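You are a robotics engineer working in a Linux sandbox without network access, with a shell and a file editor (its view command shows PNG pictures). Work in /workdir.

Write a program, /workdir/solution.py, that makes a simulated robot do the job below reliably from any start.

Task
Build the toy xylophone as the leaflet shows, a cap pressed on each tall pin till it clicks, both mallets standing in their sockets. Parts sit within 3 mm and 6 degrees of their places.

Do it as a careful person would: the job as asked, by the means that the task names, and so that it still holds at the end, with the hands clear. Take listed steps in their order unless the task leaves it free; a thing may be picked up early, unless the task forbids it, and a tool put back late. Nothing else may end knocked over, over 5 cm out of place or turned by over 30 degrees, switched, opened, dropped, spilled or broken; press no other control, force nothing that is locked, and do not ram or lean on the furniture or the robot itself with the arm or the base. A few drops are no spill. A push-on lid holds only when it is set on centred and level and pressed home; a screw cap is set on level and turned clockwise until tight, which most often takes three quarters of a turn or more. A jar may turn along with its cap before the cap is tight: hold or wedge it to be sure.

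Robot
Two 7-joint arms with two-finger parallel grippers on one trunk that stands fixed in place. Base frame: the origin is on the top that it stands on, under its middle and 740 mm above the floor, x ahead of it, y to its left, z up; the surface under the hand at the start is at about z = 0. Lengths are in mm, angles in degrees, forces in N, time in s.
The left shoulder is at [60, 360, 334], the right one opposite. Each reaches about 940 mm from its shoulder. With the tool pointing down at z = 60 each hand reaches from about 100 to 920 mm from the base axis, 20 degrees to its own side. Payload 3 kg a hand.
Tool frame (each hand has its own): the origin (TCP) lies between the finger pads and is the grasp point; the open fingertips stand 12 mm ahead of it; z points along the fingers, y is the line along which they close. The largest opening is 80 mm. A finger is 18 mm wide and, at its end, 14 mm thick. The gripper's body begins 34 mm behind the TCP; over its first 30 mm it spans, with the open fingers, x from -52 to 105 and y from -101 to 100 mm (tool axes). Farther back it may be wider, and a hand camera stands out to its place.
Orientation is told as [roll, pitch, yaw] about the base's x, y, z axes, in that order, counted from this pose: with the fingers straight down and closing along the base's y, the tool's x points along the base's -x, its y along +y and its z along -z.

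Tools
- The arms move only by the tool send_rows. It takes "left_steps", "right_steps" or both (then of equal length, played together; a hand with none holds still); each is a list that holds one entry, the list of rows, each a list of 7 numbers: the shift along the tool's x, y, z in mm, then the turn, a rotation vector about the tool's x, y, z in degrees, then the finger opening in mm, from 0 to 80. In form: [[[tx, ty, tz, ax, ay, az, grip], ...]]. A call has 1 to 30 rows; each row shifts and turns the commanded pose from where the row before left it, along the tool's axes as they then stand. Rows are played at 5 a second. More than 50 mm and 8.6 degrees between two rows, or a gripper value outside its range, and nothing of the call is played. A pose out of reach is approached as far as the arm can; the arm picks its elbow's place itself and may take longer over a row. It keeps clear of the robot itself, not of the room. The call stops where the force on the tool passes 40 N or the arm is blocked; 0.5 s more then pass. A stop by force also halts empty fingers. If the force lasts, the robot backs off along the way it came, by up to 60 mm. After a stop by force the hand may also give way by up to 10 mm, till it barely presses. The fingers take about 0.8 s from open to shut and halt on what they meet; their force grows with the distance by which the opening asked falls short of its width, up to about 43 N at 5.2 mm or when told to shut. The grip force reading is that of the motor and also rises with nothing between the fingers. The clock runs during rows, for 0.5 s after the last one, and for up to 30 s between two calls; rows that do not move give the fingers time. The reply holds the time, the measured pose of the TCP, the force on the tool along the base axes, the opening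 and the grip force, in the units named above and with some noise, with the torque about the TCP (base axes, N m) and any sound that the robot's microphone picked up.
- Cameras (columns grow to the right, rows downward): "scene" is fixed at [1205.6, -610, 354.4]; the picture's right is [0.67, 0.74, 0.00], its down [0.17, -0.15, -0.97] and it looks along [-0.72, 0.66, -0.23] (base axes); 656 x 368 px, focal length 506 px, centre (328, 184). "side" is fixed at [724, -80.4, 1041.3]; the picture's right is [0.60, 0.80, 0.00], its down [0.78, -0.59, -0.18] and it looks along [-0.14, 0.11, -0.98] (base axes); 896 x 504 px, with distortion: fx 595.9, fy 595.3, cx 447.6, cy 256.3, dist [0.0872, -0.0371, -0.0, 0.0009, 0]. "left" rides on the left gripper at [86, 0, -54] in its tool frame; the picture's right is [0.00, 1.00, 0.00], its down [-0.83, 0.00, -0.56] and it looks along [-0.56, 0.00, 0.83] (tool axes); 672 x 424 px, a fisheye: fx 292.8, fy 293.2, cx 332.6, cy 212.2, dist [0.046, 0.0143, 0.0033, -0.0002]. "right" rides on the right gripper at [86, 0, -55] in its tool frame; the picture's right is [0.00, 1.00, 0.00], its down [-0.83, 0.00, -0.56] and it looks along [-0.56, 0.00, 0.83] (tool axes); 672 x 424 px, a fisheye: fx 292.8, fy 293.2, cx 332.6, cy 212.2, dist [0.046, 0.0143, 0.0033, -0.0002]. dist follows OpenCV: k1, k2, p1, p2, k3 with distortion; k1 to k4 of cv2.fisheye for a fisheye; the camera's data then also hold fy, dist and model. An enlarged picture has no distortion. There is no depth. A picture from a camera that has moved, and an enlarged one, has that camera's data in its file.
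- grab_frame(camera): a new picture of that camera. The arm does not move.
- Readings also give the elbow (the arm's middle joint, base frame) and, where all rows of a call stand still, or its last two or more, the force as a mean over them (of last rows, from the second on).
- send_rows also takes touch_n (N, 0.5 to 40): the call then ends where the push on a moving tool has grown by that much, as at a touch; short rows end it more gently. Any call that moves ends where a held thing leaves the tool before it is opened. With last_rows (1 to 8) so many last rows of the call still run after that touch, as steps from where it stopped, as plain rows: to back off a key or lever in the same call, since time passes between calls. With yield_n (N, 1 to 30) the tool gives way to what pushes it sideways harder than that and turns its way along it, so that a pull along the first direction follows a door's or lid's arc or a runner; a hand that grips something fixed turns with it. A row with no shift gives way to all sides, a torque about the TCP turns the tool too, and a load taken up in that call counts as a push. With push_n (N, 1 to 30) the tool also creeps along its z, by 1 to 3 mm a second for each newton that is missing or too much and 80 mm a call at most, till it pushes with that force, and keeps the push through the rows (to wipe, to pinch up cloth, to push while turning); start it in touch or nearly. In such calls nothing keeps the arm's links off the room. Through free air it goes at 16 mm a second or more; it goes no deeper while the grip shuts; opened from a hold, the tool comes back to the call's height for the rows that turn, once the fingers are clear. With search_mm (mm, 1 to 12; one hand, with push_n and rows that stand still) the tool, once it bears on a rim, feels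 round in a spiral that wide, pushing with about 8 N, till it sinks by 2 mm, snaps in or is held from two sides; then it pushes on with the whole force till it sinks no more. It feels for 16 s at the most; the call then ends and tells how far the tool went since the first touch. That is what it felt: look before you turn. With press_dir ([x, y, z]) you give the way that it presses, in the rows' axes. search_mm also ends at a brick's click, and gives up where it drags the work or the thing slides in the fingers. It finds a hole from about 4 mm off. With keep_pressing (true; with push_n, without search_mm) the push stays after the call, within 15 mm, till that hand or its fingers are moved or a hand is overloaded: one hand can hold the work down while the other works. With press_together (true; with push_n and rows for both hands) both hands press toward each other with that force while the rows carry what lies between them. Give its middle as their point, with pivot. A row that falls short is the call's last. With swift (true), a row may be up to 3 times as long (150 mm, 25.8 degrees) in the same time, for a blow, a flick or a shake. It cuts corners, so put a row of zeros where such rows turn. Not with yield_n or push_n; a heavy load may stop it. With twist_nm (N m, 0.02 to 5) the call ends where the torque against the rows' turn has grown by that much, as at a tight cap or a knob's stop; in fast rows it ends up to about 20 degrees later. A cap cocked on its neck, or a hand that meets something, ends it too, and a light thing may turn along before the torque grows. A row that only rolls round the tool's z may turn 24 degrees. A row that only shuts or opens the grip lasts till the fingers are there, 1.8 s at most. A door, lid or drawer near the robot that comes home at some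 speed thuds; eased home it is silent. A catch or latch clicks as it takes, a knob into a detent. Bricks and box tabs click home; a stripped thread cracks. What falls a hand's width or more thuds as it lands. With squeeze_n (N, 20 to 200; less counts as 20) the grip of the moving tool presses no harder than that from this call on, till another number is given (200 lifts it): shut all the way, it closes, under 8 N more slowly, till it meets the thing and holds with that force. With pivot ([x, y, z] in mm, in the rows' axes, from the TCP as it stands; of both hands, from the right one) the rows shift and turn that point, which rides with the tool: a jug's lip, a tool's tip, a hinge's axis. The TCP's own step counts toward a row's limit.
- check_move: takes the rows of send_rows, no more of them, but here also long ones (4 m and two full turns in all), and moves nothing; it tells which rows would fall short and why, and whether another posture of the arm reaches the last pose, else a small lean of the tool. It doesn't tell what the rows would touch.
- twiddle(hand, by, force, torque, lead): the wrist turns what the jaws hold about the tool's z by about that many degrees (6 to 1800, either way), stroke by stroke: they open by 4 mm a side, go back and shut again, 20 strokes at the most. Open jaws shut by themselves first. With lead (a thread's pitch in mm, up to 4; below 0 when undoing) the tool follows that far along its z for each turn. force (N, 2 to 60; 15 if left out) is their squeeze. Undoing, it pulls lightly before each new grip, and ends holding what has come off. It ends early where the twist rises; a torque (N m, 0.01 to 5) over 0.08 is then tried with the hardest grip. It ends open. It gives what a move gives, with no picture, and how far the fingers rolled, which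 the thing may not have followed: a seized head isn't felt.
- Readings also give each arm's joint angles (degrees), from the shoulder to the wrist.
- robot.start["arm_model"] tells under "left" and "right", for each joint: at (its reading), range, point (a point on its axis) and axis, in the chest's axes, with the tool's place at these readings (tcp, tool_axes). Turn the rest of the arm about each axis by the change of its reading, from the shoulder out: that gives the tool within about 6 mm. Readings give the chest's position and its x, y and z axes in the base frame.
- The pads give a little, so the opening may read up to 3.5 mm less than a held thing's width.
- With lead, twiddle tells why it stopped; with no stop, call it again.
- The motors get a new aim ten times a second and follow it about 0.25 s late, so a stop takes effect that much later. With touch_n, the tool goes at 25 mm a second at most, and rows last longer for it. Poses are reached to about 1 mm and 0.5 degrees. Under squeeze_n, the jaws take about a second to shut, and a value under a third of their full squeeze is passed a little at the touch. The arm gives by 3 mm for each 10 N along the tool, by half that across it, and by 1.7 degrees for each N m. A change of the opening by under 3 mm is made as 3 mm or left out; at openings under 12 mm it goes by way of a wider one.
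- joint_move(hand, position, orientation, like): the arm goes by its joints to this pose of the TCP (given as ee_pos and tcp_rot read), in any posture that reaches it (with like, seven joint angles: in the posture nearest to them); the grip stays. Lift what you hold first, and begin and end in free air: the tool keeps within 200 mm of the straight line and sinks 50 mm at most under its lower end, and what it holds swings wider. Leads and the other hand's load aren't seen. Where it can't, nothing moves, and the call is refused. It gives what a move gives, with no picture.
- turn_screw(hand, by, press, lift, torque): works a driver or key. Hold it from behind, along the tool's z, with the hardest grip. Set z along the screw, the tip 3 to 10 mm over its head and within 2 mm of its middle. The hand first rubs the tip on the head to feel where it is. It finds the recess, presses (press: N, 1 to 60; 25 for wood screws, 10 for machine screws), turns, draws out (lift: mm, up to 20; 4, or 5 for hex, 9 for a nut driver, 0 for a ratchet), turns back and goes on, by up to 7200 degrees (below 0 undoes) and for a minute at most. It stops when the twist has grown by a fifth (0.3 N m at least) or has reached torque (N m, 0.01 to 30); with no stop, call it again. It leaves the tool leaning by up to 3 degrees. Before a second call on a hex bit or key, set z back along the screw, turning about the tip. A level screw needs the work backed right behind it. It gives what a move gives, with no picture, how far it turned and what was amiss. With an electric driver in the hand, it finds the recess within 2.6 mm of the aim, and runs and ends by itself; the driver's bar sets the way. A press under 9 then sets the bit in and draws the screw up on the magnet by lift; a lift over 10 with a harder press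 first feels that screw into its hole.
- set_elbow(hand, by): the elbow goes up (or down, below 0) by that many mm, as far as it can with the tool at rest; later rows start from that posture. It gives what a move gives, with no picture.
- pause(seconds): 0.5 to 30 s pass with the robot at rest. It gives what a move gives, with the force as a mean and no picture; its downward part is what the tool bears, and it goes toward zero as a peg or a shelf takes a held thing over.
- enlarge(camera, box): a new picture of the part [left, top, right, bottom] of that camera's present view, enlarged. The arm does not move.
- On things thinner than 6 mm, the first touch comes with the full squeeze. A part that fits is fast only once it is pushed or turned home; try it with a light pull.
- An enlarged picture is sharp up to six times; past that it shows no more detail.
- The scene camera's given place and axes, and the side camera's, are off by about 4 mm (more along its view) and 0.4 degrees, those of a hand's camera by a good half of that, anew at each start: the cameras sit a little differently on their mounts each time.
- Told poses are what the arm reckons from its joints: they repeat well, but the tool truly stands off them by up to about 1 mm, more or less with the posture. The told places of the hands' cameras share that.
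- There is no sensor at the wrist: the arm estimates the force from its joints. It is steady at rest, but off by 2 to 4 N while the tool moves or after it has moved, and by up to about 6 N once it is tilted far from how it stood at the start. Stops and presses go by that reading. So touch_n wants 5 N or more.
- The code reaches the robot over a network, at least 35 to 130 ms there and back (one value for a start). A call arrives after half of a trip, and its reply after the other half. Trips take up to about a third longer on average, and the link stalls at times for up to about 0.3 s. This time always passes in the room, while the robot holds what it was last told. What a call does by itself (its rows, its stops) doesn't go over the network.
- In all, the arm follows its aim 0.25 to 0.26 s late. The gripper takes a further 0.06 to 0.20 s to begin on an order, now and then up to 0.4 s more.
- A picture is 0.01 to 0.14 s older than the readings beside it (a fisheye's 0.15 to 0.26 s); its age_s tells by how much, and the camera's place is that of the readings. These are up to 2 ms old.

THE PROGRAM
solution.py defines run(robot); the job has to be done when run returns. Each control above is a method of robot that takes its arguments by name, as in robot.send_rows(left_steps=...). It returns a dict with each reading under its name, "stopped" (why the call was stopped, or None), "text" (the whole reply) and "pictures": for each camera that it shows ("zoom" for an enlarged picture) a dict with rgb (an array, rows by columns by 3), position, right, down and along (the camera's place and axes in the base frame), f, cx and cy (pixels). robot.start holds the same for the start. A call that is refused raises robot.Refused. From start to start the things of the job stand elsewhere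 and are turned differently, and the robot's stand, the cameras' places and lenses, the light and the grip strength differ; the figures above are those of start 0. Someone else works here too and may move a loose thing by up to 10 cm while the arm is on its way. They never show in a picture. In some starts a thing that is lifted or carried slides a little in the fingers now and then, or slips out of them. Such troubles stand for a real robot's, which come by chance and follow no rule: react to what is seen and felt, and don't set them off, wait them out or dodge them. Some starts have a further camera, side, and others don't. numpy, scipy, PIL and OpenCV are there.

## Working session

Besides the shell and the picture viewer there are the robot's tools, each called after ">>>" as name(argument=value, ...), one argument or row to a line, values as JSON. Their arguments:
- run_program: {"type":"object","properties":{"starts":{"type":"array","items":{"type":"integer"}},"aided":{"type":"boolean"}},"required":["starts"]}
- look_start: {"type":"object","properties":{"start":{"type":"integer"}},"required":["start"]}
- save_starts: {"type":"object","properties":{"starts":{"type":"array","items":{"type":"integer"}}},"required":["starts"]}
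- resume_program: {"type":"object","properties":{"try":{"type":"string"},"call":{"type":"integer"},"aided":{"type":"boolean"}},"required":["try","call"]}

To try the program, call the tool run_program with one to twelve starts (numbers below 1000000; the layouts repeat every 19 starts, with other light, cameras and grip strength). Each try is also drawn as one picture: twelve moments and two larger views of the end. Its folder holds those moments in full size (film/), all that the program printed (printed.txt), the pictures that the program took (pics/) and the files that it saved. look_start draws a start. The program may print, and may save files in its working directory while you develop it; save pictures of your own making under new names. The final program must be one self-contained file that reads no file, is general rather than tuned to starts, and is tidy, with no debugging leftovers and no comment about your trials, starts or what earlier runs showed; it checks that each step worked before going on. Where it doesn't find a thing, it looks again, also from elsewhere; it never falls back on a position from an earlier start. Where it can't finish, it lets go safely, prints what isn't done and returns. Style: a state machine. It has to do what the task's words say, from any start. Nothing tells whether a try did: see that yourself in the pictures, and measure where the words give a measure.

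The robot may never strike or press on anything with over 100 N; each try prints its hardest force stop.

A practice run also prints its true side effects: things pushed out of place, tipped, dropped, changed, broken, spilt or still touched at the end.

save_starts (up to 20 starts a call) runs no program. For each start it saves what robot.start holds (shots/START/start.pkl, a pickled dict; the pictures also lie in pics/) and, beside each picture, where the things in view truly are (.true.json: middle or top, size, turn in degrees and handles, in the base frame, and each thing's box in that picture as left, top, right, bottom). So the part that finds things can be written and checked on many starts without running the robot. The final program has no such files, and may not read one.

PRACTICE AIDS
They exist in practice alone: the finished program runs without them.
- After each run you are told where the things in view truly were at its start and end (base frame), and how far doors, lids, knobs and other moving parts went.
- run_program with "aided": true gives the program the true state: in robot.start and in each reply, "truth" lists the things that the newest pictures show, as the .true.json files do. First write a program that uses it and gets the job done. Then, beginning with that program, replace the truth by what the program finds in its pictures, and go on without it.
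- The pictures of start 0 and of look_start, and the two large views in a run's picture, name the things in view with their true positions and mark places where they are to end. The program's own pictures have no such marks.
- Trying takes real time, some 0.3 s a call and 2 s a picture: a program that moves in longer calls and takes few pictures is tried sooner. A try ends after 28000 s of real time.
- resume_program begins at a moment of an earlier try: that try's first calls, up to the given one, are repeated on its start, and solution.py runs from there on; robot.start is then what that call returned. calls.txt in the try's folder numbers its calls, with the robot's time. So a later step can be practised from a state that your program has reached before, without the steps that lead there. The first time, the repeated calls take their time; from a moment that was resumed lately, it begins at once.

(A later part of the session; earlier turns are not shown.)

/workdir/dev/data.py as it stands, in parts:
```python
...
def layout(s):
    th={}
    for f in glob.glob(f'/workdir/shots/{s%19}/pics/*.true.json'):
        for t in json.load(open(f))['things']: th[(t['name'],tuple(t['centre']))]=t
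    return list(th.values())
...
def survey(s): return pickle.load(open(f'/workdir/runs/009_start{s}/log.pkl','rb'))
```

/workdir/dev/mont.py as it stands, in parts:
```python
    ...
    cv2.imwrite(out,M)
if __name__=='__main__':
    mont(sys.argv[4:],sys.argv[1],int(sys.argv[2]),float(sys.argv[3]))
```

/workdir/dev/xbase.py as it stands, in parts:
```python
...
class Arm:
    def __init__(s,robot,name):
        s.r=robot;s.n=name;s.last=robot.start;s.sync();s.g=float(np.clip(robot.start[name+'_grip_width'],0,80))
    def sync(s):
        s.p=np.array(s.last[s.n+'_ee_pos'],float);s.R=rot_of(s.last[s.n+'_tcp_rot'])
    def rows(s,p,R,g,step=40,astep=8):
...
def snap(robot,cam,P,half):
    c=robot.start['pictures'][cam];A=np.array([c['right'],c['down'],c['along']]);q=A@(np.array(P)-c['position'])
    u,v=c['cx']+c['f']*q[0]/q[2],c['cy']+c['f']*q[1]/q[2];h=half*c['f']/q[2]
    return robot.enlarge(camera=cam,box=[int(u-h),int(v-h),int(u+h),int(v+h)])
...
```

```bash
cd /workdir; mkdir -p src; cat > src/a_geometry.py <<'E'
"""Builds the toy xylophone: eight bars on their pins, a cap on each tall pin, two mallets in their sockets.

Lengths are in mm and angles in degrees. The parts are found with the hand cameras alone.
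"""
import itertools
from dataclasses import dataclass, field

import cv2
import numpy as np
from scipy.spatial.transform import Rotation

# ---------------------------------------------------------------- geometry

UP = np.array([0.0, 0.0, 1.0])


def unit(v):
    v = np.asarray(v, float)
    return v / (np.linalg.norm(v, axis=-1, keepdims=True) + 1e-12)


def turn(x=0.0, y=0.0, z=0.0):
    """The rotation matrix of a rotation vector."""
    return cv2.Rodrigues(np.radians([x, y, z], dtype=float))[0]


def turn_of(matrix):
    """The rotation vector of a rotation matrix."""
    return Rotation.from_matrix(matrix).as_rotvec(degrees=True)


def heading(v):
    return float(np.degrees(np.arctan2(v[1], v[0])))


def angle_between(a, b):
    return float(np.degrees(np.arccos(np.clip(unit(a) @ unit(b), -1, 1))))


def wrap(angle):
    return (angle + 180) % 360 - 180


class Pose:
    """A rigid placement. `a @ b` chains two of them, `a(points)` maps points out of its frame."""

    def __init__(self, p=(0, 0, 0), R=np.eye(3)):
        self.p, self.R = np.array(p, float), np.array(R, float)

    def __matmul__(self, other):
        return Pose(self(other.p), self.R @ other.R)

    def __call__(self, points):
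        return np.asarray(points, float) @ self.R.T + self.p

    @property
    def inverse(self):
        return Pose(-self.p @ self.R, self.R.T)

    @property
    def yaw(self):
        return heading(self.R[:, 0])

    def nudged(self, x=0.0, y=0.0, z=0.0, rx=0.0, ry=0.0, rz=0.0):
        """Shifted along and turned about its own axes."""
        return self @ Pose((x, y, z), turn(rx, ry, rz))

    def raised(self, by):
        return Pose(self.p + by * UP, self.R)

    def distance(self, other):
        return float(np.linalg.norm(self.p - other.p))


def upright(x, y, z, yaw):
    return Pose((x, y, z), turn(z=yaw))


def axes(x, z):
    """The rotation with this z axis and with its x axis as near to `x` as can be."""
    z = unit(z)
    y = unit(np.cross(z, x))
    return np.column_stack([np.cross(y, z), y, z])


def box(xs, ys, zs):
    return np.array(list(itertools.product(xs, ys, zs)), float)


def lathe(*rings, centre=(0, 0), sides=32):
    """Points on circles about the z axis, each given as (radius, height)."""
    t = np.linspace(0, 2 * np.pi, sides, endpoint=False)
    return np.vstack([np.column_stack([centre[0] + r * np.cos(t), centre[1] + r * np.sin(t), np.full(sides, z)])
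                      for r, z in rings])


def steps(low, high, spacing):
    return np.linspace(low, high, int(np.ceil((high - low) / spacing)) + 1)


E
cat > src/b_kit.py <<'E'
# ---------------------------------------------------------------- the kit

BARS = dict(red=150.0, orange=141.6, yellow=133.6, green=129.8, teal=122.6, blue=115.7, purple=109.2, pink=106.1)
BAR_WIDTH, BAR_HEIGHT, HOLE_RADIUS, HOLE_AT = 23.0, 10.0, 3.35, 0.276
CAP_RADIUS, CAP_HEIGHT, CAP_SEAT = 8.0, 15.0, 49.0
BALL_RADIUS, STICK_RADIUS, STICK_END, MALLET_SLOPE = 14.0, 6.0, 134.0, 3.4
RAIL_TOP, TALL_PIN_TOP, SHORT_PIN_TOP, SLOT_PITCH = 30.0, 51.0, 45.0, 37.0
SOCKETS, SOCKET_TOP, SOCKET_FLOOR = ((85.0, 72.0), (130.0, 72.0)), 37.0, 12.0
LEAFLET_WIDTH, LEAFLET_HEIGHT, LEAFLET_SET_BACK = 426.0, 268.0, 143.0


@dataclass
class Solid:
    """A convex piece of a thing, and how it stands out in a picture."""
    points: np.ndarray
    look: str

    def at(self, pose):
        return Solid(pose(self.points), self.look)


def bar_solids(colour):
    """Origin in the middle, x along the bar."""
    half, hole = BARS[colour] / 2, HOLE_AT * BARS[colour]
    body = box((-half, half), (-BAR_WIDTH / 2, BAR_WIDTH / 2), (-BAR_HEIGHT / 2, BAR_HEIGHT / 2))
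    return [Solid(body, colour)] + [Solid(lathe((HOLE_RADIUS, BAR_HEIGHT / 2), centre=(x, 0)), "hole")
                                    for x in (-hole, hole)]


def cap_solids():
    """Origin in the middle, z out of the closed top."""
    return [Solid(lathe((CAP_RADIUS, -7.5), (CAP_RADIUS, 5.0), (5.5, 7.5)), "white")]


def mallet_solids():
    """Origin in the middle of the ball, x along the stick."""
    ball = lathe(*[(BALL_RADIUS * np.sin(t), BALL_RADIUS * np.cos(t)) for t in np.linspace(0, np.pi, 25)], sides=48)
    stick = lathe((STICK_RADIUS, BALL_RADIUS), (STICK_RADIUS, STICK_END - 1.5), (STICK_RADIUS - 1.5, STICK_END))
    return [Solid(ball, "red"), Solid(stick @ turn(y=90).T, "plain")]


def slot(colour):
    """A seated bar in the frame's axes; its x points to its tall pin."""
    return upright((list(BARS).index(colour) - 3.5) * SLOT_PITCH, 0, RAIL_TOP + BAR_HEIGHT / 2, 90)


def cap_seat(colour):
    return Pose((slot(colour).p[0], HOLE_AT * BARS[colour], CAP_SEAT))


def mallet_seat(number):
    return Pose((*SOCKETS[number], SOCKET_FLOOR + STICK_END), turn(y=90))


def rail_solids():
    """The felt strips; the frame's origin is on the table, its x points to the short bars."""
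    return [Solid(np.array([(x, side * (35.25 - 0.048 * x) + y, z)
                            for x, y, z in box((-146, 146), (-8, 8), (RAIL_TOP - 1.8, RAIL_TOP))]), "felt")
            for side in (-1, 1)]


def bore_solids():
    return [Solid(lathe((6.3, SOCKET_TOP - 1), centre=centre), "hole") for centre in SOCKETS]


def pin_solids(colour, foot):
    x, y = cap_seat(colour).p[:2]
    return [Solid(lathe((2.75, foot), (2.75, top - 3), (1.4, top), centre=(x, side * y), sides=16), "plain")
            for side, top in ((1, TALL_PIN_TOP), (-1, SHORT_PIN_TOP))]


def leaflet_solids():
    """Origin in the middle of the lower edge, x towards the reader."""
    return [Solid(np.array([(x, y, z) for x, z in ((0, 0), (-LEAFLET_SET_BACK, LEAFLET_HEIGHT))
                            for y in (-LEAFLET_WIDTH / 2, LEAFLET_WIDTH / 2)]), "paper")]


def hand_solids(opening):
    """What the hand hides from its own camera, in the tool's axes."""
    finger = np.vstack([box((-10, 10), (0, 15), (12.5, -6)), box((-12, 12), (2, 29), (-22, -40))]) + (0, opening / 2, 0)
    body = np.vstack([box((-22, 22), (-102, 102), (-35,)), box((-33, 33), (-104, 104), (-48, -100))])
    return [Solid(points, "plain") for points in (finger, finger * (1, -1, 1), body)]


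E
cat > src/c_vision.py <<'E'
# ---------------------------------------------------------------- vision

PALETTE = dict(wood=(145, 113, 77), grey=(200, 189, 168), red=(160, 50, 44), orange=(187, 108, 46),
               yellow=(195, 161, 55), green=(84, 133, 70), teal=(46, 121, 106), blue=(55, 88, 133),
               purple=(117, 76, 132), pink=(193, 109, 127))


def chroma(rgb):
    rgb = np.asarray(rgb, np.float32) + 2
    return rgb / rgb.sum(-1, keepdims=True)


def likeness(rgb, look):
    """How well colours, balanced on the table's wood, match a look: 0 to 1."""
    tint, shade = chroma(rgb), rgb.sum(-1) / sum(PALETTE["wood"])
    if look == "hole":
        return np.clip(-0.7 * np.log(shade + 0.02) + 0.4, 0, 3)
    hues = chroma(list(PALETTE.values()))
    near = (2 * tint @ hues.T - (hues ** 2).sum(1)) / (2 * 0.03 ** 2)
    near[..., 1] += 2.5 * (look == "paper")
    near = np.exp(near - near.max(-1, keepdims=True))
    share = near[..., list(PALETTE).index(look if look in PALETTE else "grey")] / near.sum(-1)
    if look == "felt":
        return share * np.clip((1.0 - shade) / 0.25, 0, 1)
    if look in ("white", "paper"):
        return share * np.clip((shade - 0.4) / 0.3, 0, 1)
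    return share


def balanced(rgb):
    """The picture scaled so that the table's wood takes its reference colour."""
    sample = rgb[::4, ::4].reshape(-1, 3).astype(np.float32)
    sample = sample[(sample.sum(1) > 100) & (sample.max(1) < 250)]
    tints, wood = chroma(sample), np.array(PALETTE["wood"], np.float32)
    for radius in (0.06, 0.04, 0.03, 0.02, 0.02):
        near = np.linalg.norm(tints - chroma(wood), axis=1) < radius
        if near.sum() > 200:
            wood = np.median(sample[near], axis=0)
    return rgb * (np.array(PALETTE["wood"], np.float32) / wood)


class View:
    """One picture of a hand's camera. `mount` corrects the camera's told place, in the camera's axes."""

    def __init__(self, picture, tool, opening, mount):
        self.rgb = balanced(picture["rgb"])
        self.camera = Pose(picture["position"], np.column_stack([picture[k] for k in ("right", "down", "along")])) @ mount
        self.focal = np.array([picture["f"], picture.get("fy", picture["f"])])
        self.centre = np.array([picture["cx"], picture["cy"]]) - 0.5
        self.fisheye = picture["dist"] if picture.get("model") == "fisheye" else None
        self.clear = cv2.erode((picture["rgb"].max(-1) > 8).astype(np.uint8), np.ones((7, 7), np.uint8), borderValue=0)
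        self.clear = self.without([solid.at(tool) for solid in hand_solids(opening)])

    def project(self, q):
        """Pixels of points given in the camera's axes."""
        if self.fisheye is None:
            flat = q[..., :2] / np.maximum(q[..., 2:], 1)
        else:
            radius = np.linalg.norm(q[..., :2], axis=-1, keepdims=True) + 1e-9
            t = np.minimum(np.arctan2(radius, q[..., 2:]), 1.6)
            flat = q[..., :2] / radius * t * (1 + sum(k * t ** (2 * i + 2) for i, k in enumerate(self.fisheye)))
        return np.clip(flat * self.focal + self.centre, -8000, 8000)

    def pixels(self, points):
        return self.project(self.camera.inverse(points))

    def without(self, solids):
        """The mask of usable pixels, less those that these solids cover."""
        mask = self.clear.copy()
        for solid in solids:
            polygon = np.round(self.pixels(outline(solid.points, self.camera.p, 4.0)[0])).astype(np.int32)
            cv2.fillPoly(mask, [polygon], 0)
            cv2.polylines(mask, [polygon], True, 0, 3)
        return mask

    def sees(self, points, mask=None):
        return sample(self.clear if mask is None else mask, self.pixels(points)[None], cv2.INTER_NEAREST)[0] > 0


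def sample(image, pixels, how=cv2.INTER_LINEAR):
    return cv2.remap(image, pixels.astype(np.float32), None, how)


def outline(points, eye, spacing):
    """Points along the silhouette of a convex solid seen from `eye`, and the direction in which it runs there."""
    sight = unit(unit(points - eye).mean(0))
    local = (points - eye) @ axes((0.3, 0.5, 0.1), sight)
    flat = local[:, :2] / np.maximum(local[:, 2:], 1e-3)
    corners = points[cv2.convexHull((1000 * flat).astype(np.float32), returnPoints=False)[:, 0]]
    sides = np.roll(corners, -1, 0) - corners
    lengths = np.linalg.norm(sides, axis=1)
    ends = np.cumsum(lengths)
    along = steps(0, ends[-1], min(spacing, ends[-1] / 16))[:-1] + 0.01
    side = np.searchsorted(ends, along)
    direction = unit(sides[side])
    return corners[side] + direction * (along - ends[side] + lengths[side])[:, None], direction


@dataclass
class Edges:
    """Outline points of a thing in its own axes, with the edges that one picture shows near them."""
    view: View
    points: np.ndarray
    normals: np.ndarray
    targets: np.ndarray
    scale: np.ndarray
    found: np.ndarray

    def misfit(self, pose, mount):
        """How far, in mm, each point lies from its edge."""
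        pixels = self.view.project(((self.view.camera @ mount).inverse @ pose)(self.points))
        return ((pixels - self.targets) * self.normals).sum(1) * self.scale


def find_edges(view, mask, solid, pose, span):
    """Looks up to `span` mm to either side of the solid's outline for a step from its look to another."""
    points, direction = outline(solid.points, pose.inverse(view.camera.p), 2.0)
    pixels = view.pixels(pose(points))
    normals = unit(view.pixels(pose(points + 0.2 * direction)) - pixels) @ np.array([[0, -1], [1, 0]])
    scale = np.linalg.norm(pose(points) - view.camera.p, axis=1) / view.focal[0]
    reach = int(np.ceil(2 * max(span / np.median(scale), 1.5)))
    offsets = np.arange(-reach - 5, reach + 6) / 2
    comb = pixels[:, None] + normals[:, None] * offsets[:, None]
    usable = sample(mask, comb, cv2.INTER_NEAREST) > 0
    profile = cv2.GaussianBlur(sample(view.rgb, comb), (5, 3), 1.0, sigmaY=0.6)
    step = np.linalg.norm(profile[:, 6:-4] - profile[:, 4:-6], axis=-1) / (profile[:, 5:-5].sum(-1) + 100)
    score = step * (usable[:, :-10] & usable[:, 10:] & usable[:, 5:-5])
    if solid.look != "plain":
        alike = likeness(profile, solid.look)
        score = score * np.clip(alike[:, :-10] - alike[:, 10:] - 0.15, 0, 0.6) / 0.6
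    best = (score * (1 - 0.4 * (offsets[5:-5] / offsets[-6]) ** 2)).argmax(1)
    rows, inner = np.arange(len(best)), np.clip(best, 1, 2 * reach - 1)
    before, peak, after = (step[rows, inner + i] for i in (-1, 0, 1))
    fine = np.clip(0.5 * (before - after) / np.minimum(before - 2 * peak + after, -1e-6), -1, 1)
    targets = pixels + normals * ((inner + fine - reach) / 2)[:, None]
    found = (best == inner) & (score[rows, best] > 0.008)
    seen = usable[:, reach:reach + 11].all(1)
    return Edges(view, points[seen], normals[seen], targets[seen], scale[seen], found[seen])


@dataclass
class Fit:
    """A fitted pose. `support` is the share of the outline in sight that lies on edges, `length` how much is in sight."""
    pose: Pose
    mount: Pose
    support: float
    length: int


def fit(views, solids, pose, freedom, spans=(5, 3, 1.5, 1), covers=(), mount_freedom=(0,) * 6):
    """Moves a thing until its outline lies on the edges in the pictures.

    `freedom` tells how far it may be expected to shift along and turn about each of its axes. `covers` are solids, in
    the base frame, that hide parts of it. With `mount_freedom` the camera's place on the hand is fitted too.
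    """
    freedom = np.array([*freedom, *mount_freedom], float)
    basis = np.eye(12)[freedom > 0]
    stiffness = np.diag(freedom[freedom > 0] ** -2.0)
    masks = [view.without(covers) for view in views]
    x, edges = np.zeros(12), []

    def placed(x):
        return pose.nudged(*x[:6]), Pose().nudged(*x[6:])

    def misfits(x):
        return np.concatenate([e.misfit(*placed(x)) for e in edges])

    for span in spans:
        now, mount = placed(x)
        edges = [find_edges(view, mask, solid, view.camera @ (view.camera @ mount).inverse @ now, span)
                 for view, mask in zip(views, masks) for solid in solids]
        found, scale = (np.concatenate([getattr(e, name) for e in edges]) for name in ("found", "scale"))
        if found.sum() < 6:
            return Fit(pose, Pose(), 0.0, len(found))
        misfit = misfits(x)
        slopes = np.column_stack([(misfits(x + 0.01 * b) - misfit) / 0.01 for b in basis])
        change = np.zeros(len(basis))
        for softness in (1.0, 0.5, 0.3, 0.2, 0.2):
            left = misfit + slopes @ change
            weight = found / (1 + (left / np.maximum(softness * span, 0.5 * scale)) ** 2) / (0.5 + scale) ** 2
            change -= np.linalg.solve(slopes.T @ (slopes * weight[:, None]) + stiffness,
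                                      slopes.T @ (left * weight) + stiffness @ (basis @ x + change))
        x = x + change @ basis
    on_edge = found & (np.abs(misfits(x)) < 0.3 + 0.7 * scale)
    return Fit(*placed(x), float(on_edge.mean()), len(found))


class Plan:
    """A view redrawn as seen from above, for a square of a level plane."""

    def __init__(self, view, centre, half, height, cell, covers=()):
        self.cell, self.height, self.corner = cell, height, np.asarray(centre[:2], float) - half
        xs, ys = np.meshgrid(*(c + np.arange(0, 2 * half, cell) for c in self.corner))
        pixels = view.pixels(np.dstack([xs, ys, np.full(xs.shape, height)]))
        self.rgb, self.seen = sample(view.rgb, pixels), sample(view.without(covers), pixels, cv2.INTER_NEAREST)

    def matches(self, patches, yaws, least, apart):
        """Places where a pattern fits, as (score, pose), best first.

        A patch is (look, polygons, weight) and adds its weight times the mean likeness inside its polygons.
        """
        maps = {look: likeness(self.rgb, look).astype(np.float32) * self.seen for look in {p[0] for p in patches}}
        size = int(max(np.linalg.norm(polygon, axis=1).max() for p in patches for polygon in p[1]) / self.cell) + 2
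        best, best_yaw = np.full(self.seen.shape, -np.inf, np.float32), np.zeros(self.seen.shape)
        for yaw in yaws:
            kernels = {look: 0 for look in maps}
            for look, polygons, weight in patches:
                stamp = np.zeros((2 * size + 1,) * 2, np.uint8)
                cv2.fillPoly(stamp, [np.round(8 * (polygon @ turn(z=yaw)[:2, :2].T / self.cell + size)).astype(np.int32)
                                     for polygon in polygons], 1, shift=3)
                kernels[look] = kernels[look] + stamp.astype(np.float32) * (weight / int(stamp.sum()))
            score = sum(cv2.filter2D(maps[look], -1, kernels[look], borderType=cv2.BORDER_CONSTANT) for look in maps)
            best_yaw[score > best] = yaw
            best = np.maximum(best, score)
        found = []
        while best.max() > least and len(found) < 16:
            row, column = np.unravel_index(best.argmax(), best.shape)
            found.append((float(best[row, column]),
                          upright(*(self.corner + self.cell * np.array([column, row])), self.height, best_yaw[row, column])))
            cv2.circle(best, (int(column), int(row)), int(apart / self.cell), -np.inf, -1)
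        return found


def rectangle(x0, x1, y0, y1):
    return np.array([(x0, y0), (x1, y0), (x1, y1), (x0, y1)], float)


def disc(radius):
    return lathe((radius, 0))[:, :2]


E
cat > dev/mk.sh <<'E'
#!/bin/bash
cd /workdir; cat src/*.py > dev/main.py
E
chmod +x dev/mk.sh; dev/mk.sh
cat > dev/t1.py <<'E'
import sys;sys.path.insert(0,'dev')
from main import *;from data import *
DOWN=np.diag([-1.,1,-1])
def view(h,r,p): return View(p,Pose(r[h+'_ee_pos'],Rotation.from_euler('xyz',r[h+'_tcp_rot'],degrees=True).as_matrix()@DOWN),r[h+'_grip_width'],Pose())
if __name__=='__main__':
  rows=[]
  for s,i in ((15,0),(14,0),(16,1),(3,2)):
    v=view(*survey(s)[i]);rgb=np.clip(v.rgb,0,255).astype(np.uint8)
    lab=sum(likeness(v.rgb,k)[...,None]*np.array(c) for k,c in PALETTE.items() if k not in('wood','grey'))*1.2+likeness(v.rgb,'white')[...,None]*255+likeness(v.rgb,'felt')[...,None]*np.array([0,0,120])
    rows.append(np.hstack([rgb*(0.4+0.6*v.clear[...,None]),np.clip(lab,0,255),np.repeat(likeness(v.rgb,'paper')[...,None],3,2)*255]))
  cv2.imwrite('v/a.png',cv2.resize(np.vstack(rows).astype(np.uint8)[...,::-1],None,fx=.85,fy=.85,interpolation=cv2.INTER_AREA))
E
python3 dev/t1.py
```

```text
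(no output)
```

View /workdir/v/a.png

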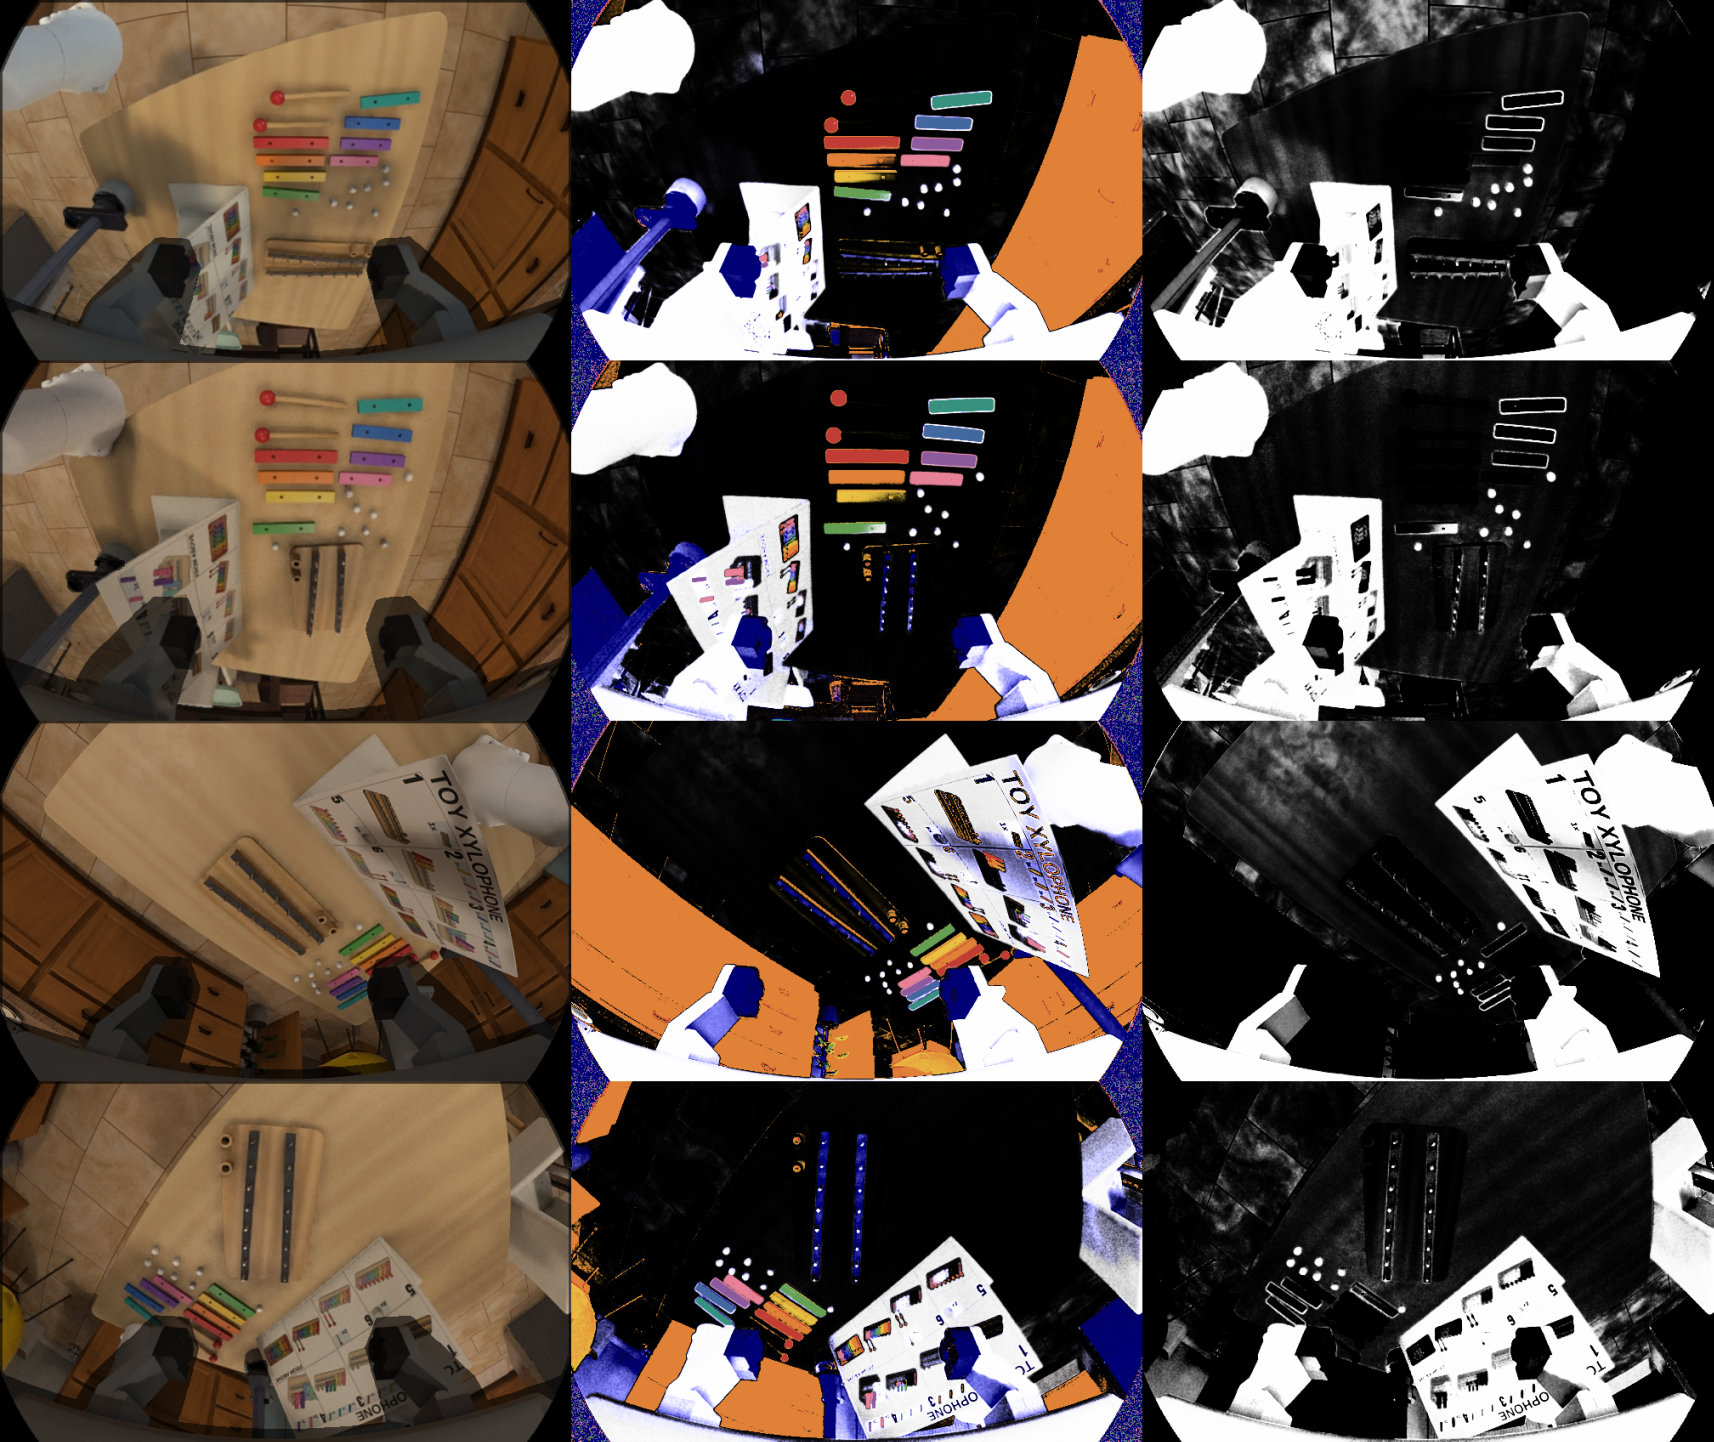

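```bash
cd /workdir; python3 - <<'E'
import re
s=open('src/c_vision.py').read()
a=s.index('PALETTE = dict');b=s.index('def balanced')
s=s[:a]+'''PALETTE = dict(wood=(145, 113, 77), grey=(200, 189, 168), red=(160, 50, 44), orange=(187, 108, 46),
               yellow=(195, 161, 55), green=(84, 133, 70), teal=(46, 121, 106), blue=(55, 88, 133),
               purple=(117, 76, 132), pink=(193, 109, 127))
SHEEN = dict(wood=0.0, grey=0.0, red=0.25, orange=0.2, yellow=0.4, green=0.5, teal=0.4, blue=0.4, purple=0.4, pink=0.35)


def chroma(rgb):
    rgb = np.asarray(rgb, np.float32) + 2
    return rgb / rgb.sum(-1, keepdims=True)


def palette_shares(rgb):
    """How likely each colour of the palette is for each pixel. Sheen may have shifted a colour towards grey."""
    hues = chroma(list(PALETTE.values()))
    paling = (hues[1] - hues) * np.array(list(SHEEN.values()), np.float32)[:, None]
    tint, extent = chroma(rgb), (paling ** 2).sum(1)
    along = tint @ paling.T - (hues * paling).sum(1)
    paled = np.clip(along / (extent + 1e-9), 0, 1)
    near = (2 * tint @ hues.T - (hues ** 2).sum(1) + paled * (2 * along - paled * extent)) / (2 * 0.025 ** 2)
    near = np.exp(near - near.max(-1, keepdims=True))
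    return near / near.sum(-1, keepdims=True)


def likeness(rgb, look, shares=None):
    """How well pixels, balanced on the table's wood, match a look: 0 to 1."""
    shade = rgb.sum(-1) / sum(PALETTE["wood"])
    if look == "hole":
        return np.clip(-0.7 * np.log(shade + 0.02) + 0.4, 0, 3)
    shares = palette_shares(rgb) if shares is None else shares
    share = shares[..., list(PALETTE).index(look if look in PALETTE else "grey")]
    if look == "felt":
        return share * np.clip((1.0 - shade) / 0.25, 0, 1)
    if look == "white":
        return share * np.clip((shade - 0.4) / 0.3, 0, 1)
    return share


'''+s[b:]
s=s.replace('''    if solid.look != "plain":
        alike = likeness(profile, solid.look)
        score = score * np.clip(alike[:, :-10] - alike[:, 10:] - 0.15, 0, 0.6) / 0.6
''','''    alike = np.ones(usable.shape) if solid.look == "plain" else likeness(profile, solid.look)
    score = score * np.clip(0.15 + alike[:, :-10] - alike[:, 10:], 0, 0.75)
''')
s=s.replace('''    found = (best == inner) & (score[rows, best] > 0.008)
''','''    found = (best == inner) & (score[rows, best] > 0) & (peak > 0.01)
''')
s=s.replace('''scale[seen], found[seen])''','''scale[seen], found[seen], alike[seen, reach])''')
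s=s.replace('''    found: np.ndarray
''','''    found: np.ndarray
    filled: np.ndarray
''')
s=s.replace('''    """A fitted pose. `support` is the share of the outline in sight that lies on edges, `length` how much is in sight."""
    pose: Pose
    mount: Pose
    support: float
    length: int
''','''    """A fitted pose. Of the `length` outline points in sight, a share `support` lies on edges and a share `fill`
    has the right look on its inner side."""
    pose: Pose
    mount: Pose
    length: int
    support: float = 0.0
    fill: float = 0.0
''')
s=s.replace('return Fit(pose, Pose(), 0.0, len(found))','return Fit(pose, Pose(), len(found))')
s=s.replace('''    return Fit(*placed(x), float(on_edge.mean()), len(found))''','''    filled = np.concatenate([e.filled for e in edges]) > 0.3
    return Fit(*placed(x), len(found), float(on_edge.mean()), float(filled.mean()))''')
s=s.replace('''self.seen = sample(view.rgb, pixels), sample(view.without(covers), pixels, cv2.INTER_NEAREST)
''','''self.seen = sample(view.rgb, pixels), sample(view.without(covers), pixels, cv2.INTER_NEAREST)
        self.shares = palette_shares(self.rgb)
''')
s=s.replace('maps = {look: likeness(self.rgb, look).astype','maps = {look: likeness(self.rgb, look, self.shares).astype')
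open('src/c_vision.py','w').write(s)
E
sed -i 's/for y in (-LEAFLET_WIDTH \/ 2, LEAFLET_WIDTH \/ 2)\]), "paper")/for y in (-LEAFLET_WIDTH \/ 2, LEAFLET_WIDTH \/ 2)]), "grey")/' src/b_kit.py
cat > src/d_find.py <<'E'
# ---------------------------------------------------------------- finding things

ON_TABLE = (20, 20, 0, 0, 0, 20)


def find_frame(view, centre, half, covers=()):
    rails = [solid.points[[1, 3, 7, 5], :2] for solid in rail_solids()]
    beside = [rail + (0, side * 17) for rail in rails for side in (-1, 1)]
    ends = [rectangle(x - 8, x + 8, -50, 50) for x in (-158, 158)]
    patches = [("felt", rails, 1.0), ("felt", beside, -0.8), ("felt", ends, -0.3)]
    matches = Plan(view, centre, half, RAIL_TOP, 3.0, covers).matches(patches, range(0, 360, 3), 0.25, 100)
    fits = [fit([view], rail_solids() + bore_solids(), pose.raised(-RAIL_TOP).nudged(rz=flip), ON_TABLE, (8, 5, 3, 2), covers)
            for _, pose in matches[:2] for flip in (0, 180)]
    return max(fits, key=lambda f: f.support * f.fill * f.length, default=None)


def find_leaflet(view, centre, half):
    side = LEAFLET_WIDTH / 2
    patches = [("grey", [rectangle(-25, -2, -side, side)], 1.0), ("wood", [rectangle(3, 20, -side, side)], 0.5),
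               ("grey", [rectangle(3, 20, -side, side)], -0.5),
               ("grey", [rectangle(-12, 0, y - 15, y + 15) for y in (-side - 20, side + 20)], -0.4)]
    matches = Plan(view, centre, half, 0.0, 5.0).matches(patches, range(0, 360, 3), 0.7, 60)
    fits = [fit([view], leaflet_solids(), pose, (40, 40, 0, 0, 0, 10), (30, 20, 10, 5, 3)) for _, pose in matches[:3]
            if pose.inverse(view.camera.p)[0] > 0]
    return max(fits, key=lambda f: f.support * f.fill * f.length, default=None)


def find_bar(view, plan, colour, covers):
    half = BARS[colour] / 2
    around = [rectangle(-half, half, y - 3, y + 3) for y in (-24, 24)]
    ends = [rectangle(x - 4, x + 4, -10, 10) for x in (-half - 10, half + 10)]
    patches = [(colour, [rectangle(-half, half, -10, 10)], 1.0), (colour, around, -0.6), (colour, ends, -0.3)]
    fits = [fit([view], bar_solids(colour), pose.raised(-BAR_HEIGHT / 2), ON_TABLE, (8, 4, 2, 1), covers)
            for _, pose in plan.matches(patches, range(0, 180, 5), 0.35, 40)[:2]]
    return max(fits, key=lambda f: f.support * f.fill, default=None)


def find_caps(view, plan, covers):
    ring = [disc(22), disc(15)]
    patches = [("white", [disc(7)], 1.0), ("grey", ring, -1.5), ("wood", ring, 0.3)]
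    return [fit([view], cap_solids(), pose.raised(CAP_HEIGHT / 2 - plan.height), (9, 9, 0, 0, 0, 0), (4, 2, 1), covers)
            for _, pose in plan.matches(patches, [0], 0.6, 15)]


def stick_heading(view, ball, covers):
    """The direction from a ball in which two long edges run, a stick's width apart, with wood between them."""
    yaws, along, across = np.arange(0, 360, 1.5), steps(25, STICK_END - 5, 3), np.arange(-10, 10.1, 1)
    grid = np.array([(x, y, -x * np.sin(np.radians(MALLET_SLOPE))) for x in along for y in across])
    pixels = view.pixels(np.array([upright(*ball, yaw)(grid) for yaw in yaws]))
    shape = (len(yaws), len(along), len(across))
    rgb = sample(view.rgb, pixels).reshape(*shape, 3)
    seen = sample(view.without(covers), pixels, cv2.INTER_NEAREST).reshape(shape).min(2)
    shares = palette_shares(rgb[:, :, 6:15].mean(2))
    wooden = sum(shares[..., list(PALETTE).index(name)] for name in ("wood", "yellow")) * seen
    shade = np.log(rgb.sum(-1) + 20)
    slope = (shade[..., 2:] - shade[..., :-2]) * wooden[..., None]
    lines = [np.abs(np.median(part, axis=1)) for part in np.array_split(slope, 3, axis=1)]
    score = sum(np.sqrt(line[:, :7].max(1) * line[:, -7:].max(1)) ** 0.5 for line in lines)
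    return yaws[score.argmax()]


def find_mallets(view, plan, covers):
    patches = [("red", [disc(12)], 1.0), ("red", [disc(27), disc(21)], -2.0)]
    fits = []
    for _, pose in plan.matches(patches, [0], 0.5, 30)[:4]:
        ball = fit([view], mallet_solids()[:1], pose.raised(BALL_RADIUS - plan.height), (9, 9, 0, 0, 0, 0), (6, 3, 1.5), covers)
        if ball.support * ball.fill > 0.4:
            pose = upright(*ball.pose.p, stick_heading(view, ball.pose.p, covers)).nudged(ry=MALLET_SLOPE)
            fits.append(fit([view], mallet_solids(), pose, (2, 2, 0, 0, 0, 3), (2.5, 1.5, 1), covers))
    return fits


E
dev/mk.sh
cat > dev/t2.py <<'E'
import sys,time;sys.path.insert(0,'dev')
from t1 import *
def tpose(t):
    n=t['name']
    if 'frame' in n: return upright(*t['centre'][:2],0,t['yaw'])
    p=upright(*t['centre'],t['yaw']+90)
    if 'mallet' in n: p=p.nudged(x=-60)
    return p
def err(f,L,word,sym=360):
    if f is None: return '-'
    c=[tpose(t) for t in L if word in t['name']];t=min(c,key=lambda t:np.linalg.norm(t.p[:2]-f.pose.p[:2]))
    return '%.0f/%.0f(%d %.2f %.2f)'%(np.linalg.norm(t.p[:2]-f.pose.p[:2]),abs((f.pose.yaw-t.yaw+sym/2)%sym-sym/2),f.length,f.support,f.fill)
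if __name__=='__main__':
  for s in SURVEYED:
    L=layout(s);out=[];lf=[]
    t=time.time()
    for x in survey(s):
        v=view(*x);f=find_frame(v,(450,0),480);out.append(err(f,L,'frame'))
        e=find_leaflet(v,(400,-50),560);lf.append('-' if e is None else '%s %.0f(%d %.2f %.2f)'%(e.pose.p[:2].round(),e.pose.yaw,e.length,e.support,e.fill))
    print(s,'F',*out,'E',*lf,'%.1fs'%(time.time()-t))
E
python3 dev/t2.py
```

```text
0 F 5/1(642 0.69 0.89) 1/0(662 0.84 0.83) 2/0(650 0.91 0.91) E [296. -71.] 5(542 0.57 0.96) [296. -69.] 6(528 0.58 1.00) [292. -70.] 6(487 0.85 1.00) 5.1s
1 F - 2/0(662 0.89 0.88) 3/0(662 0.80 0.86) E [ 338. -142.] 0(462 0.72 0.95) [ 336. -134.] 0(573 0.82 0.99) [ 333. -144.] 0(592 0.60 0.88) 4.8s
3 F 3/1(662 0.79 0.91) 3/0(662 0.90 0.94) 3/0(662 0.99 0.91) E [ 260. -132.] 49(472 0.65 0.93) - [ 252. -123.] 50(499 0.77 0.97) 4.6s
4 F 5/0(662 0.74 0.91) 2/0(662 0.91 0.92) 1/0(662 0.85 0.95) E [ 330. -161.] -0(440 0.78 0.99) [ 337. -161.] -1(587 0.71 1.00) [ 332. -164.] -1(591 0.95 1.00) 4.9s
5 F 2/0(662 0.85 0.84) 1/0(662 0.84 0.81) 2/0(662 0.82 0.90) E [316. -61.] 5(550 0.64 0.99) [313. -65.] 5(535 0.62 1.00) [312. -63.] 5(517 0.95 1.00) 5.0s
7 F 2/1(662 0.92 0.85) 6/1(662 0.83 0.77) 6/0(662 0.80 0.85) E [ 375. -283.] 38(358 0.94 1.00) - [ 366. -274.] 38(617 0.62 0.92) 4.5s
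8 F 5/0(662 0.92 0.89) 3/0(662 0.90 0.90) 4/0(662 0.79 0.93) E [ 387. -249.] 27(397 0.90 1.00) - [ 390. -238.] 27(645 0.79 1.00) 4.8s
12 F 13/0(662 0.70 0.92) 3/0(662 0.97 0.88) 2/0(622 0.97 0.95) E [313. -38.] -2(543 0.69 0.99) [316. -41.] -1(545 0.76 1.00) [312. -41.] -1(510 0.67 1.00) 5.1s
13 F 2/0(662 0.94 0.98) 3/0(662 0.88 0.88) 1/0(625 0.95 0.95) E [299. -68.] -3(529 0.57 0.99) [301. -69.] -3(553 0.90 1.00) [297. -71.] -3(426 0.97 1.00) 5.3s
14 F 6/0(662 0.93 0.77) 4/0(662 0.82 0.81) 3/0(662 0.81 0.90) E [324. -59.] -5(536 0.58 0.93) [319. -58.] -4(563 0.59 1.00) [319. -57.] -5(511 0.99 1.00) 5.0s
15 F 4/0(645 0.91 0.84) 5/0(662 0.74 0.87) 4/0(662 0.88 0.90) E [ 344. -177.] -2(441 0.75 0.96) [ 343. -182.] -3(598 0.52 1.00) [ 349. -184.] -3(596 0.93 1.00) 4.7s
16 F 2/0(662 0.90 0.81) 1/0(662 0.92 0.87) 1/1(642 0.84 0.88) E [ 286. -134.] 44(466 0.82 0.99) [ 183. -397.] -72(568 0.17 0.53) [ 281. -130.] 44(522 0.88 1.00) 4.7s
```

```bash
cd /workdir; cat > dev/t3.py <<'E'
from t2 import *
for s in SURVEYED:
    L=layout(s);t=time.time()
    for i,x in enumerate(survey(s)[:int(sys.argv[1])]):
        v=view(*x);e=find_leaflet(v,(400,-50),560);cov=[k.at(e.pose) for k in leaflet_solids()] if e and e.support>.4 else []
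        plan=Plan(v,(400,50),440,10,2.5,cov)
        bars={c:find_bar(v,plan,c,cov) for c in BARS}
        print(s,i,*[c[0]+err(f,L,c,180) for c,f in bars.items()])
        caps=find_caps(v,plan,cov)
        print('    caps',len(caps),*['%s(%.1f %.1f)'%(err(f,L,'cap').split('/')[0],f.support,f.fill) for f in caps],'M',*[err(f,L,'mallet') for f in find_mallets(v,plan,cov)],'%.1fs'%(time.time()-t))
E
python3 dev/t3.py 1 2>&1 | cut -c1-260
```

```text
0 0 r1/0(215 0.95 1.00) o1/0(207 0.77 1.00) y1/0(199 0.69 0.98) g1/0(195 0.98 0.96) t3/0(188 0.72 0.98) b2/0(181 0.71 0.99) p2/0(175 0.72 0.99) p3/0(172 0.59 0.99)
    caps 9 2(0.8 1.0) 1(0.9 0.9) 2(0.8 1.0) 41(0.8 1.0) 2(0.8 0.8) 2(0.8 0.8) 57(0.7 0.7) 94(0.7 0.8) 331(0.4 1.0) M 3/1(186 0.68 1.00) 2/0(189 0.62 1.00) 123/154(190 0.48 1.00) 40/26(189 0.40 1.00) 4.0s
1 0 r4/0(215 0.98 0.90) o4/0(207 0.98 0.73) y6/2(199 0.62 0.90) g5/0(195 0.98 0.97) t5/0(188 0.93 0.99) b5/0(181 0.98 0.99) p5/0(175 0.99 0.99) p6/0(172 0.94 1.00)
    caps 15 7(0.8 1.0) 7(0.8 1.0) 81(0.9 1.0) 6(0.8 0.8) 7(0.9 0.9) 8(0.8 0.8) 174(0.8 1.0) 36(0.9 0.7) 285(0.8 0.9) 330(0.9 1.0) 240(0.8 0.8) 250(0.6 0.9) 370(0.7 1.0) 183(0.6 0.9) 286(0.6 0.7) M 2/1(189 0.75 1.00) 2/0(192 0.55 1.00) 40/13(193 0.35 1.00) 3.8s
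3 0 r5/0(215 0.97 0.98) o5/0(207 0.99 1.00) y5/0(199 1.00 0.99) g5/0(195 0.93 0.97) t5/0(188 0.88 0.97) b5/1(181 0.91 0.98) p5/0(175 0.93 0.98) p5/0(172 0.83 0.90)
    caps 8 39(0.7 1.0) 4(0.7 1.0) 35(0.8 0.9) 4(0.7 1.0) 4(0.7 0.8) 5(0.7 0.9) 4(0.7 0.8) 166(0.9 0.7) M 8/1(199 0.63 0.94) 6/1(197 0.72 0.95) 132/81(195 0.52 0.99) 46/27(197 0.41 1.00) 4.0s
4 0 r4/0(215 0.96 1.00) o4/0(207 0.97 1.00) y6/9(199 0.51 0.95) g5/0(195 0.85 0.98) t3/0(188 0.98 0.99) b3/0(181 0.97 0.99) p4/0(175 0.97 0.99) p3/1(172 0.65 1.00)
    caps 8 49(0.8 1.0) 4(1.0 1.0) 4(1.0 1.0) 3(0.9 1.0) 38(0.6 1.0) 3(1.0 1.0) 183(0.9 1.0) 4(0.8 1.0) M 5/0(189 0.79 1.00) 4/1(192 0.66 1.00) 122/74(195 0.40 1.00) 3.9s
5 0 r3/0(215 0.92 1.00) o3/0(207 0.64 1.00) y3/0(199 0.60 0.99) g3/1(195 0.98 0.97) t3/0(188 0.94 0.99) b3/0(181 0.96 0.99) p3/0(175 0.71 1.00) p3/1(172 0.59 1.00)
    caps 10 2(0.8 1.0) 52(1.0 1.0) 5(0.8 1.0) 38(0.9 1.0) 3(0.8 1.0) 3(0.7 1.0) 197(0.7 1.0) 2(0.8 1.0) 322(0.3 1.0) 446(0.3 1.0) M 2/0(184 0.80 1.00) 2/1(188 0.68 1.00) 127/154(189 0.41 1.00) 40/27(189 0.38 1.00) 4.0s
7 0 r4/0(215 1.00 1.00) o4/0(207 1.00 1.00) y4/0(199 1.00 1.00) g4/1(195 1.00 0.97) t4/0(188 0.95 0.99) b4/0(181 0.98 0.99) p4/0(175 0.98 0.99) p5/0(172 0.82 1.00)
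    caps 9 203(1.0 1.0) 3(0.9 1.0) 3(0.8 1.0) 45(0.8 1.0) 4(0.9 1.0) 3(0.8 1.0) 3(0.7 1.0) 45(0.7 1.0) 322(0.4 1.0) M 4/1(197 0.71 0.94) 4/1(198 0.69 0.94) 126/160(196 0.38 1.00) 44/26(197 0.45 1.00) 3.9s
8 0 r6/0(215 0.99 1.00) o6/0(207 1.00 1.00) y6/0(199 0.99 0.98) g6/0(195 1.00 0.98) t4/0(188 0.92 0.97) b5/0(181 0.95 0.99) p5/0(175 0.94 0.99) p6/0(172 0.84 1.00)
    caps 11 117(0.9 1.0) 4(1.0 1.0) 5(0.7 0.8) 5(1.0 0.8) 5(0.8 0.9) 44(0.8 0.8) 6(0.9 0.8) 58(0.9 0.8) 190(0.6 1.0) 466(0.6 1.0) 202(0.4 1.0) M 5/2(197 0.71 0.94) 5/0(198 0.74 0.94) 124/159(196 0.42 1.00) 38/26(197 0.48 1.00) 3.9s
12 0 r5/0(215 0.90 1.00) o5/0(207 0.59 1.00) y6/0(199 0.59 1.00) g7/1(195 0.91 0.98) t5/0(188 0.90 0.98) b5/0(181 0.88 0.98) p6/0(175 0.94 0.99) p7/1(172 0.67 1.00)
    caps 8 9(0.8 1.0) 9(0.8 1.0) 8(0.9 1.0) 8(0.7 1.0) 42(0.8 1.0) 37(0.9 1.0) 8(0.7 1.0) 190(0.7 1.0) M 4/0(186 0.64 1.00) 6/0(188 0.64 1.00) 34/28(187 0.36 1.00) 3.8s
13 0 r3/0(215 0.99 1.00) o3/0(207 0.63 1.00) y2/0(199 0.79 0.99) g2/0(195 0.94 0.98) t3/0(188 0.96 0.98) b3/0(181 0.95 0.99) p3/0(175 0.95 0.99) p4/1(172 0.62 1.00)
    caps 8 36(0.8 1.0) 4(0.6 1.0) 3(0.8 1.0) 3(0.8 1.0) 4(0.8 1.0) 33(0.7 1.0) 197(0.5 1.0) 3(0.7 1.0) M 4/1(184 0.62 1.00) 2/0(188 0.72 1.00) 127/71(189 0.29 1.00) 38/41(187 0.32 1.00) 3.8s
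14 0 r5/0(215 0.90 1.00) o6/0(207 0.59 1.00) y5/0(199 0.63 1.00) g6/1(195 1.00 0.98) t6/0(188 0.94 0.98) b6/0(181 0.96 0.99) p6/0(175 0.95 0.98) p7/1(172 0.53 1.00)
    caps 8 49(0.8 1.0) 7(0.9 1.0) 7(0.8 0.9) 8(0.7 0.8) 7(0.7 0.8) 189(0.7 1.0) 7(0.6 0.8) 71(0.8 0.6) M 4/1(184 0.64 1.00) 4/0(188 0.84 1.00) 131/149(189 0.39 1.00) 42/44(187 0.28 1.00) 3.8s
15 0 r3/0(215 1.00 1.00) o3/0(207 0.98 0.99) y4/0(199 0.80 0.99) g4/0(195 1.00 0.98) t3/0(188 0.96 0.99) b3/0(181 0.99 0.99) p3/0(175 0.99 0.99) p3/0(172 0.82 1.00)
    caps 9 3(1.0 1.0) 3(0.8 1.0) 3(1.0 1.0) 4(0.7 1.0) 37(0.7 1.0) 3(0.7 1.0) 95(0.8 1.0) 73(0.9 1.0) 420(0.4 1.0) M 4/0(189 0.57 1.00) 5/1(192 0.64 1.00) 120/143(191 0.35 1.00) 3.8s
16 0 r3/0(215 0.95 0.98) o2/0(207 0.99 1.00) y2/0(199 0.98 0.98) g2/0(195 0.98 0.96) t2/0(188 0.97 0.98) b1/0(181 0.92 0.98) p1/0(175 0.93 0.96) p4/0(172 0.84 0.91)
    caps 8 1(1.0 0.9) 40(0.9 0.7) 152(0.8 0.7) 40(0.7 0.8) 1(0.8 0.7) 1(0.8 0.8) 0(0.8 0.7) 0(0.7 0.8) M 4/1(197 0.69 0.95) 5/1(198 0.69 0.94) 131/159(196 0.39 1.00) 43/28(197 0.44 1.00) 3.9s
```

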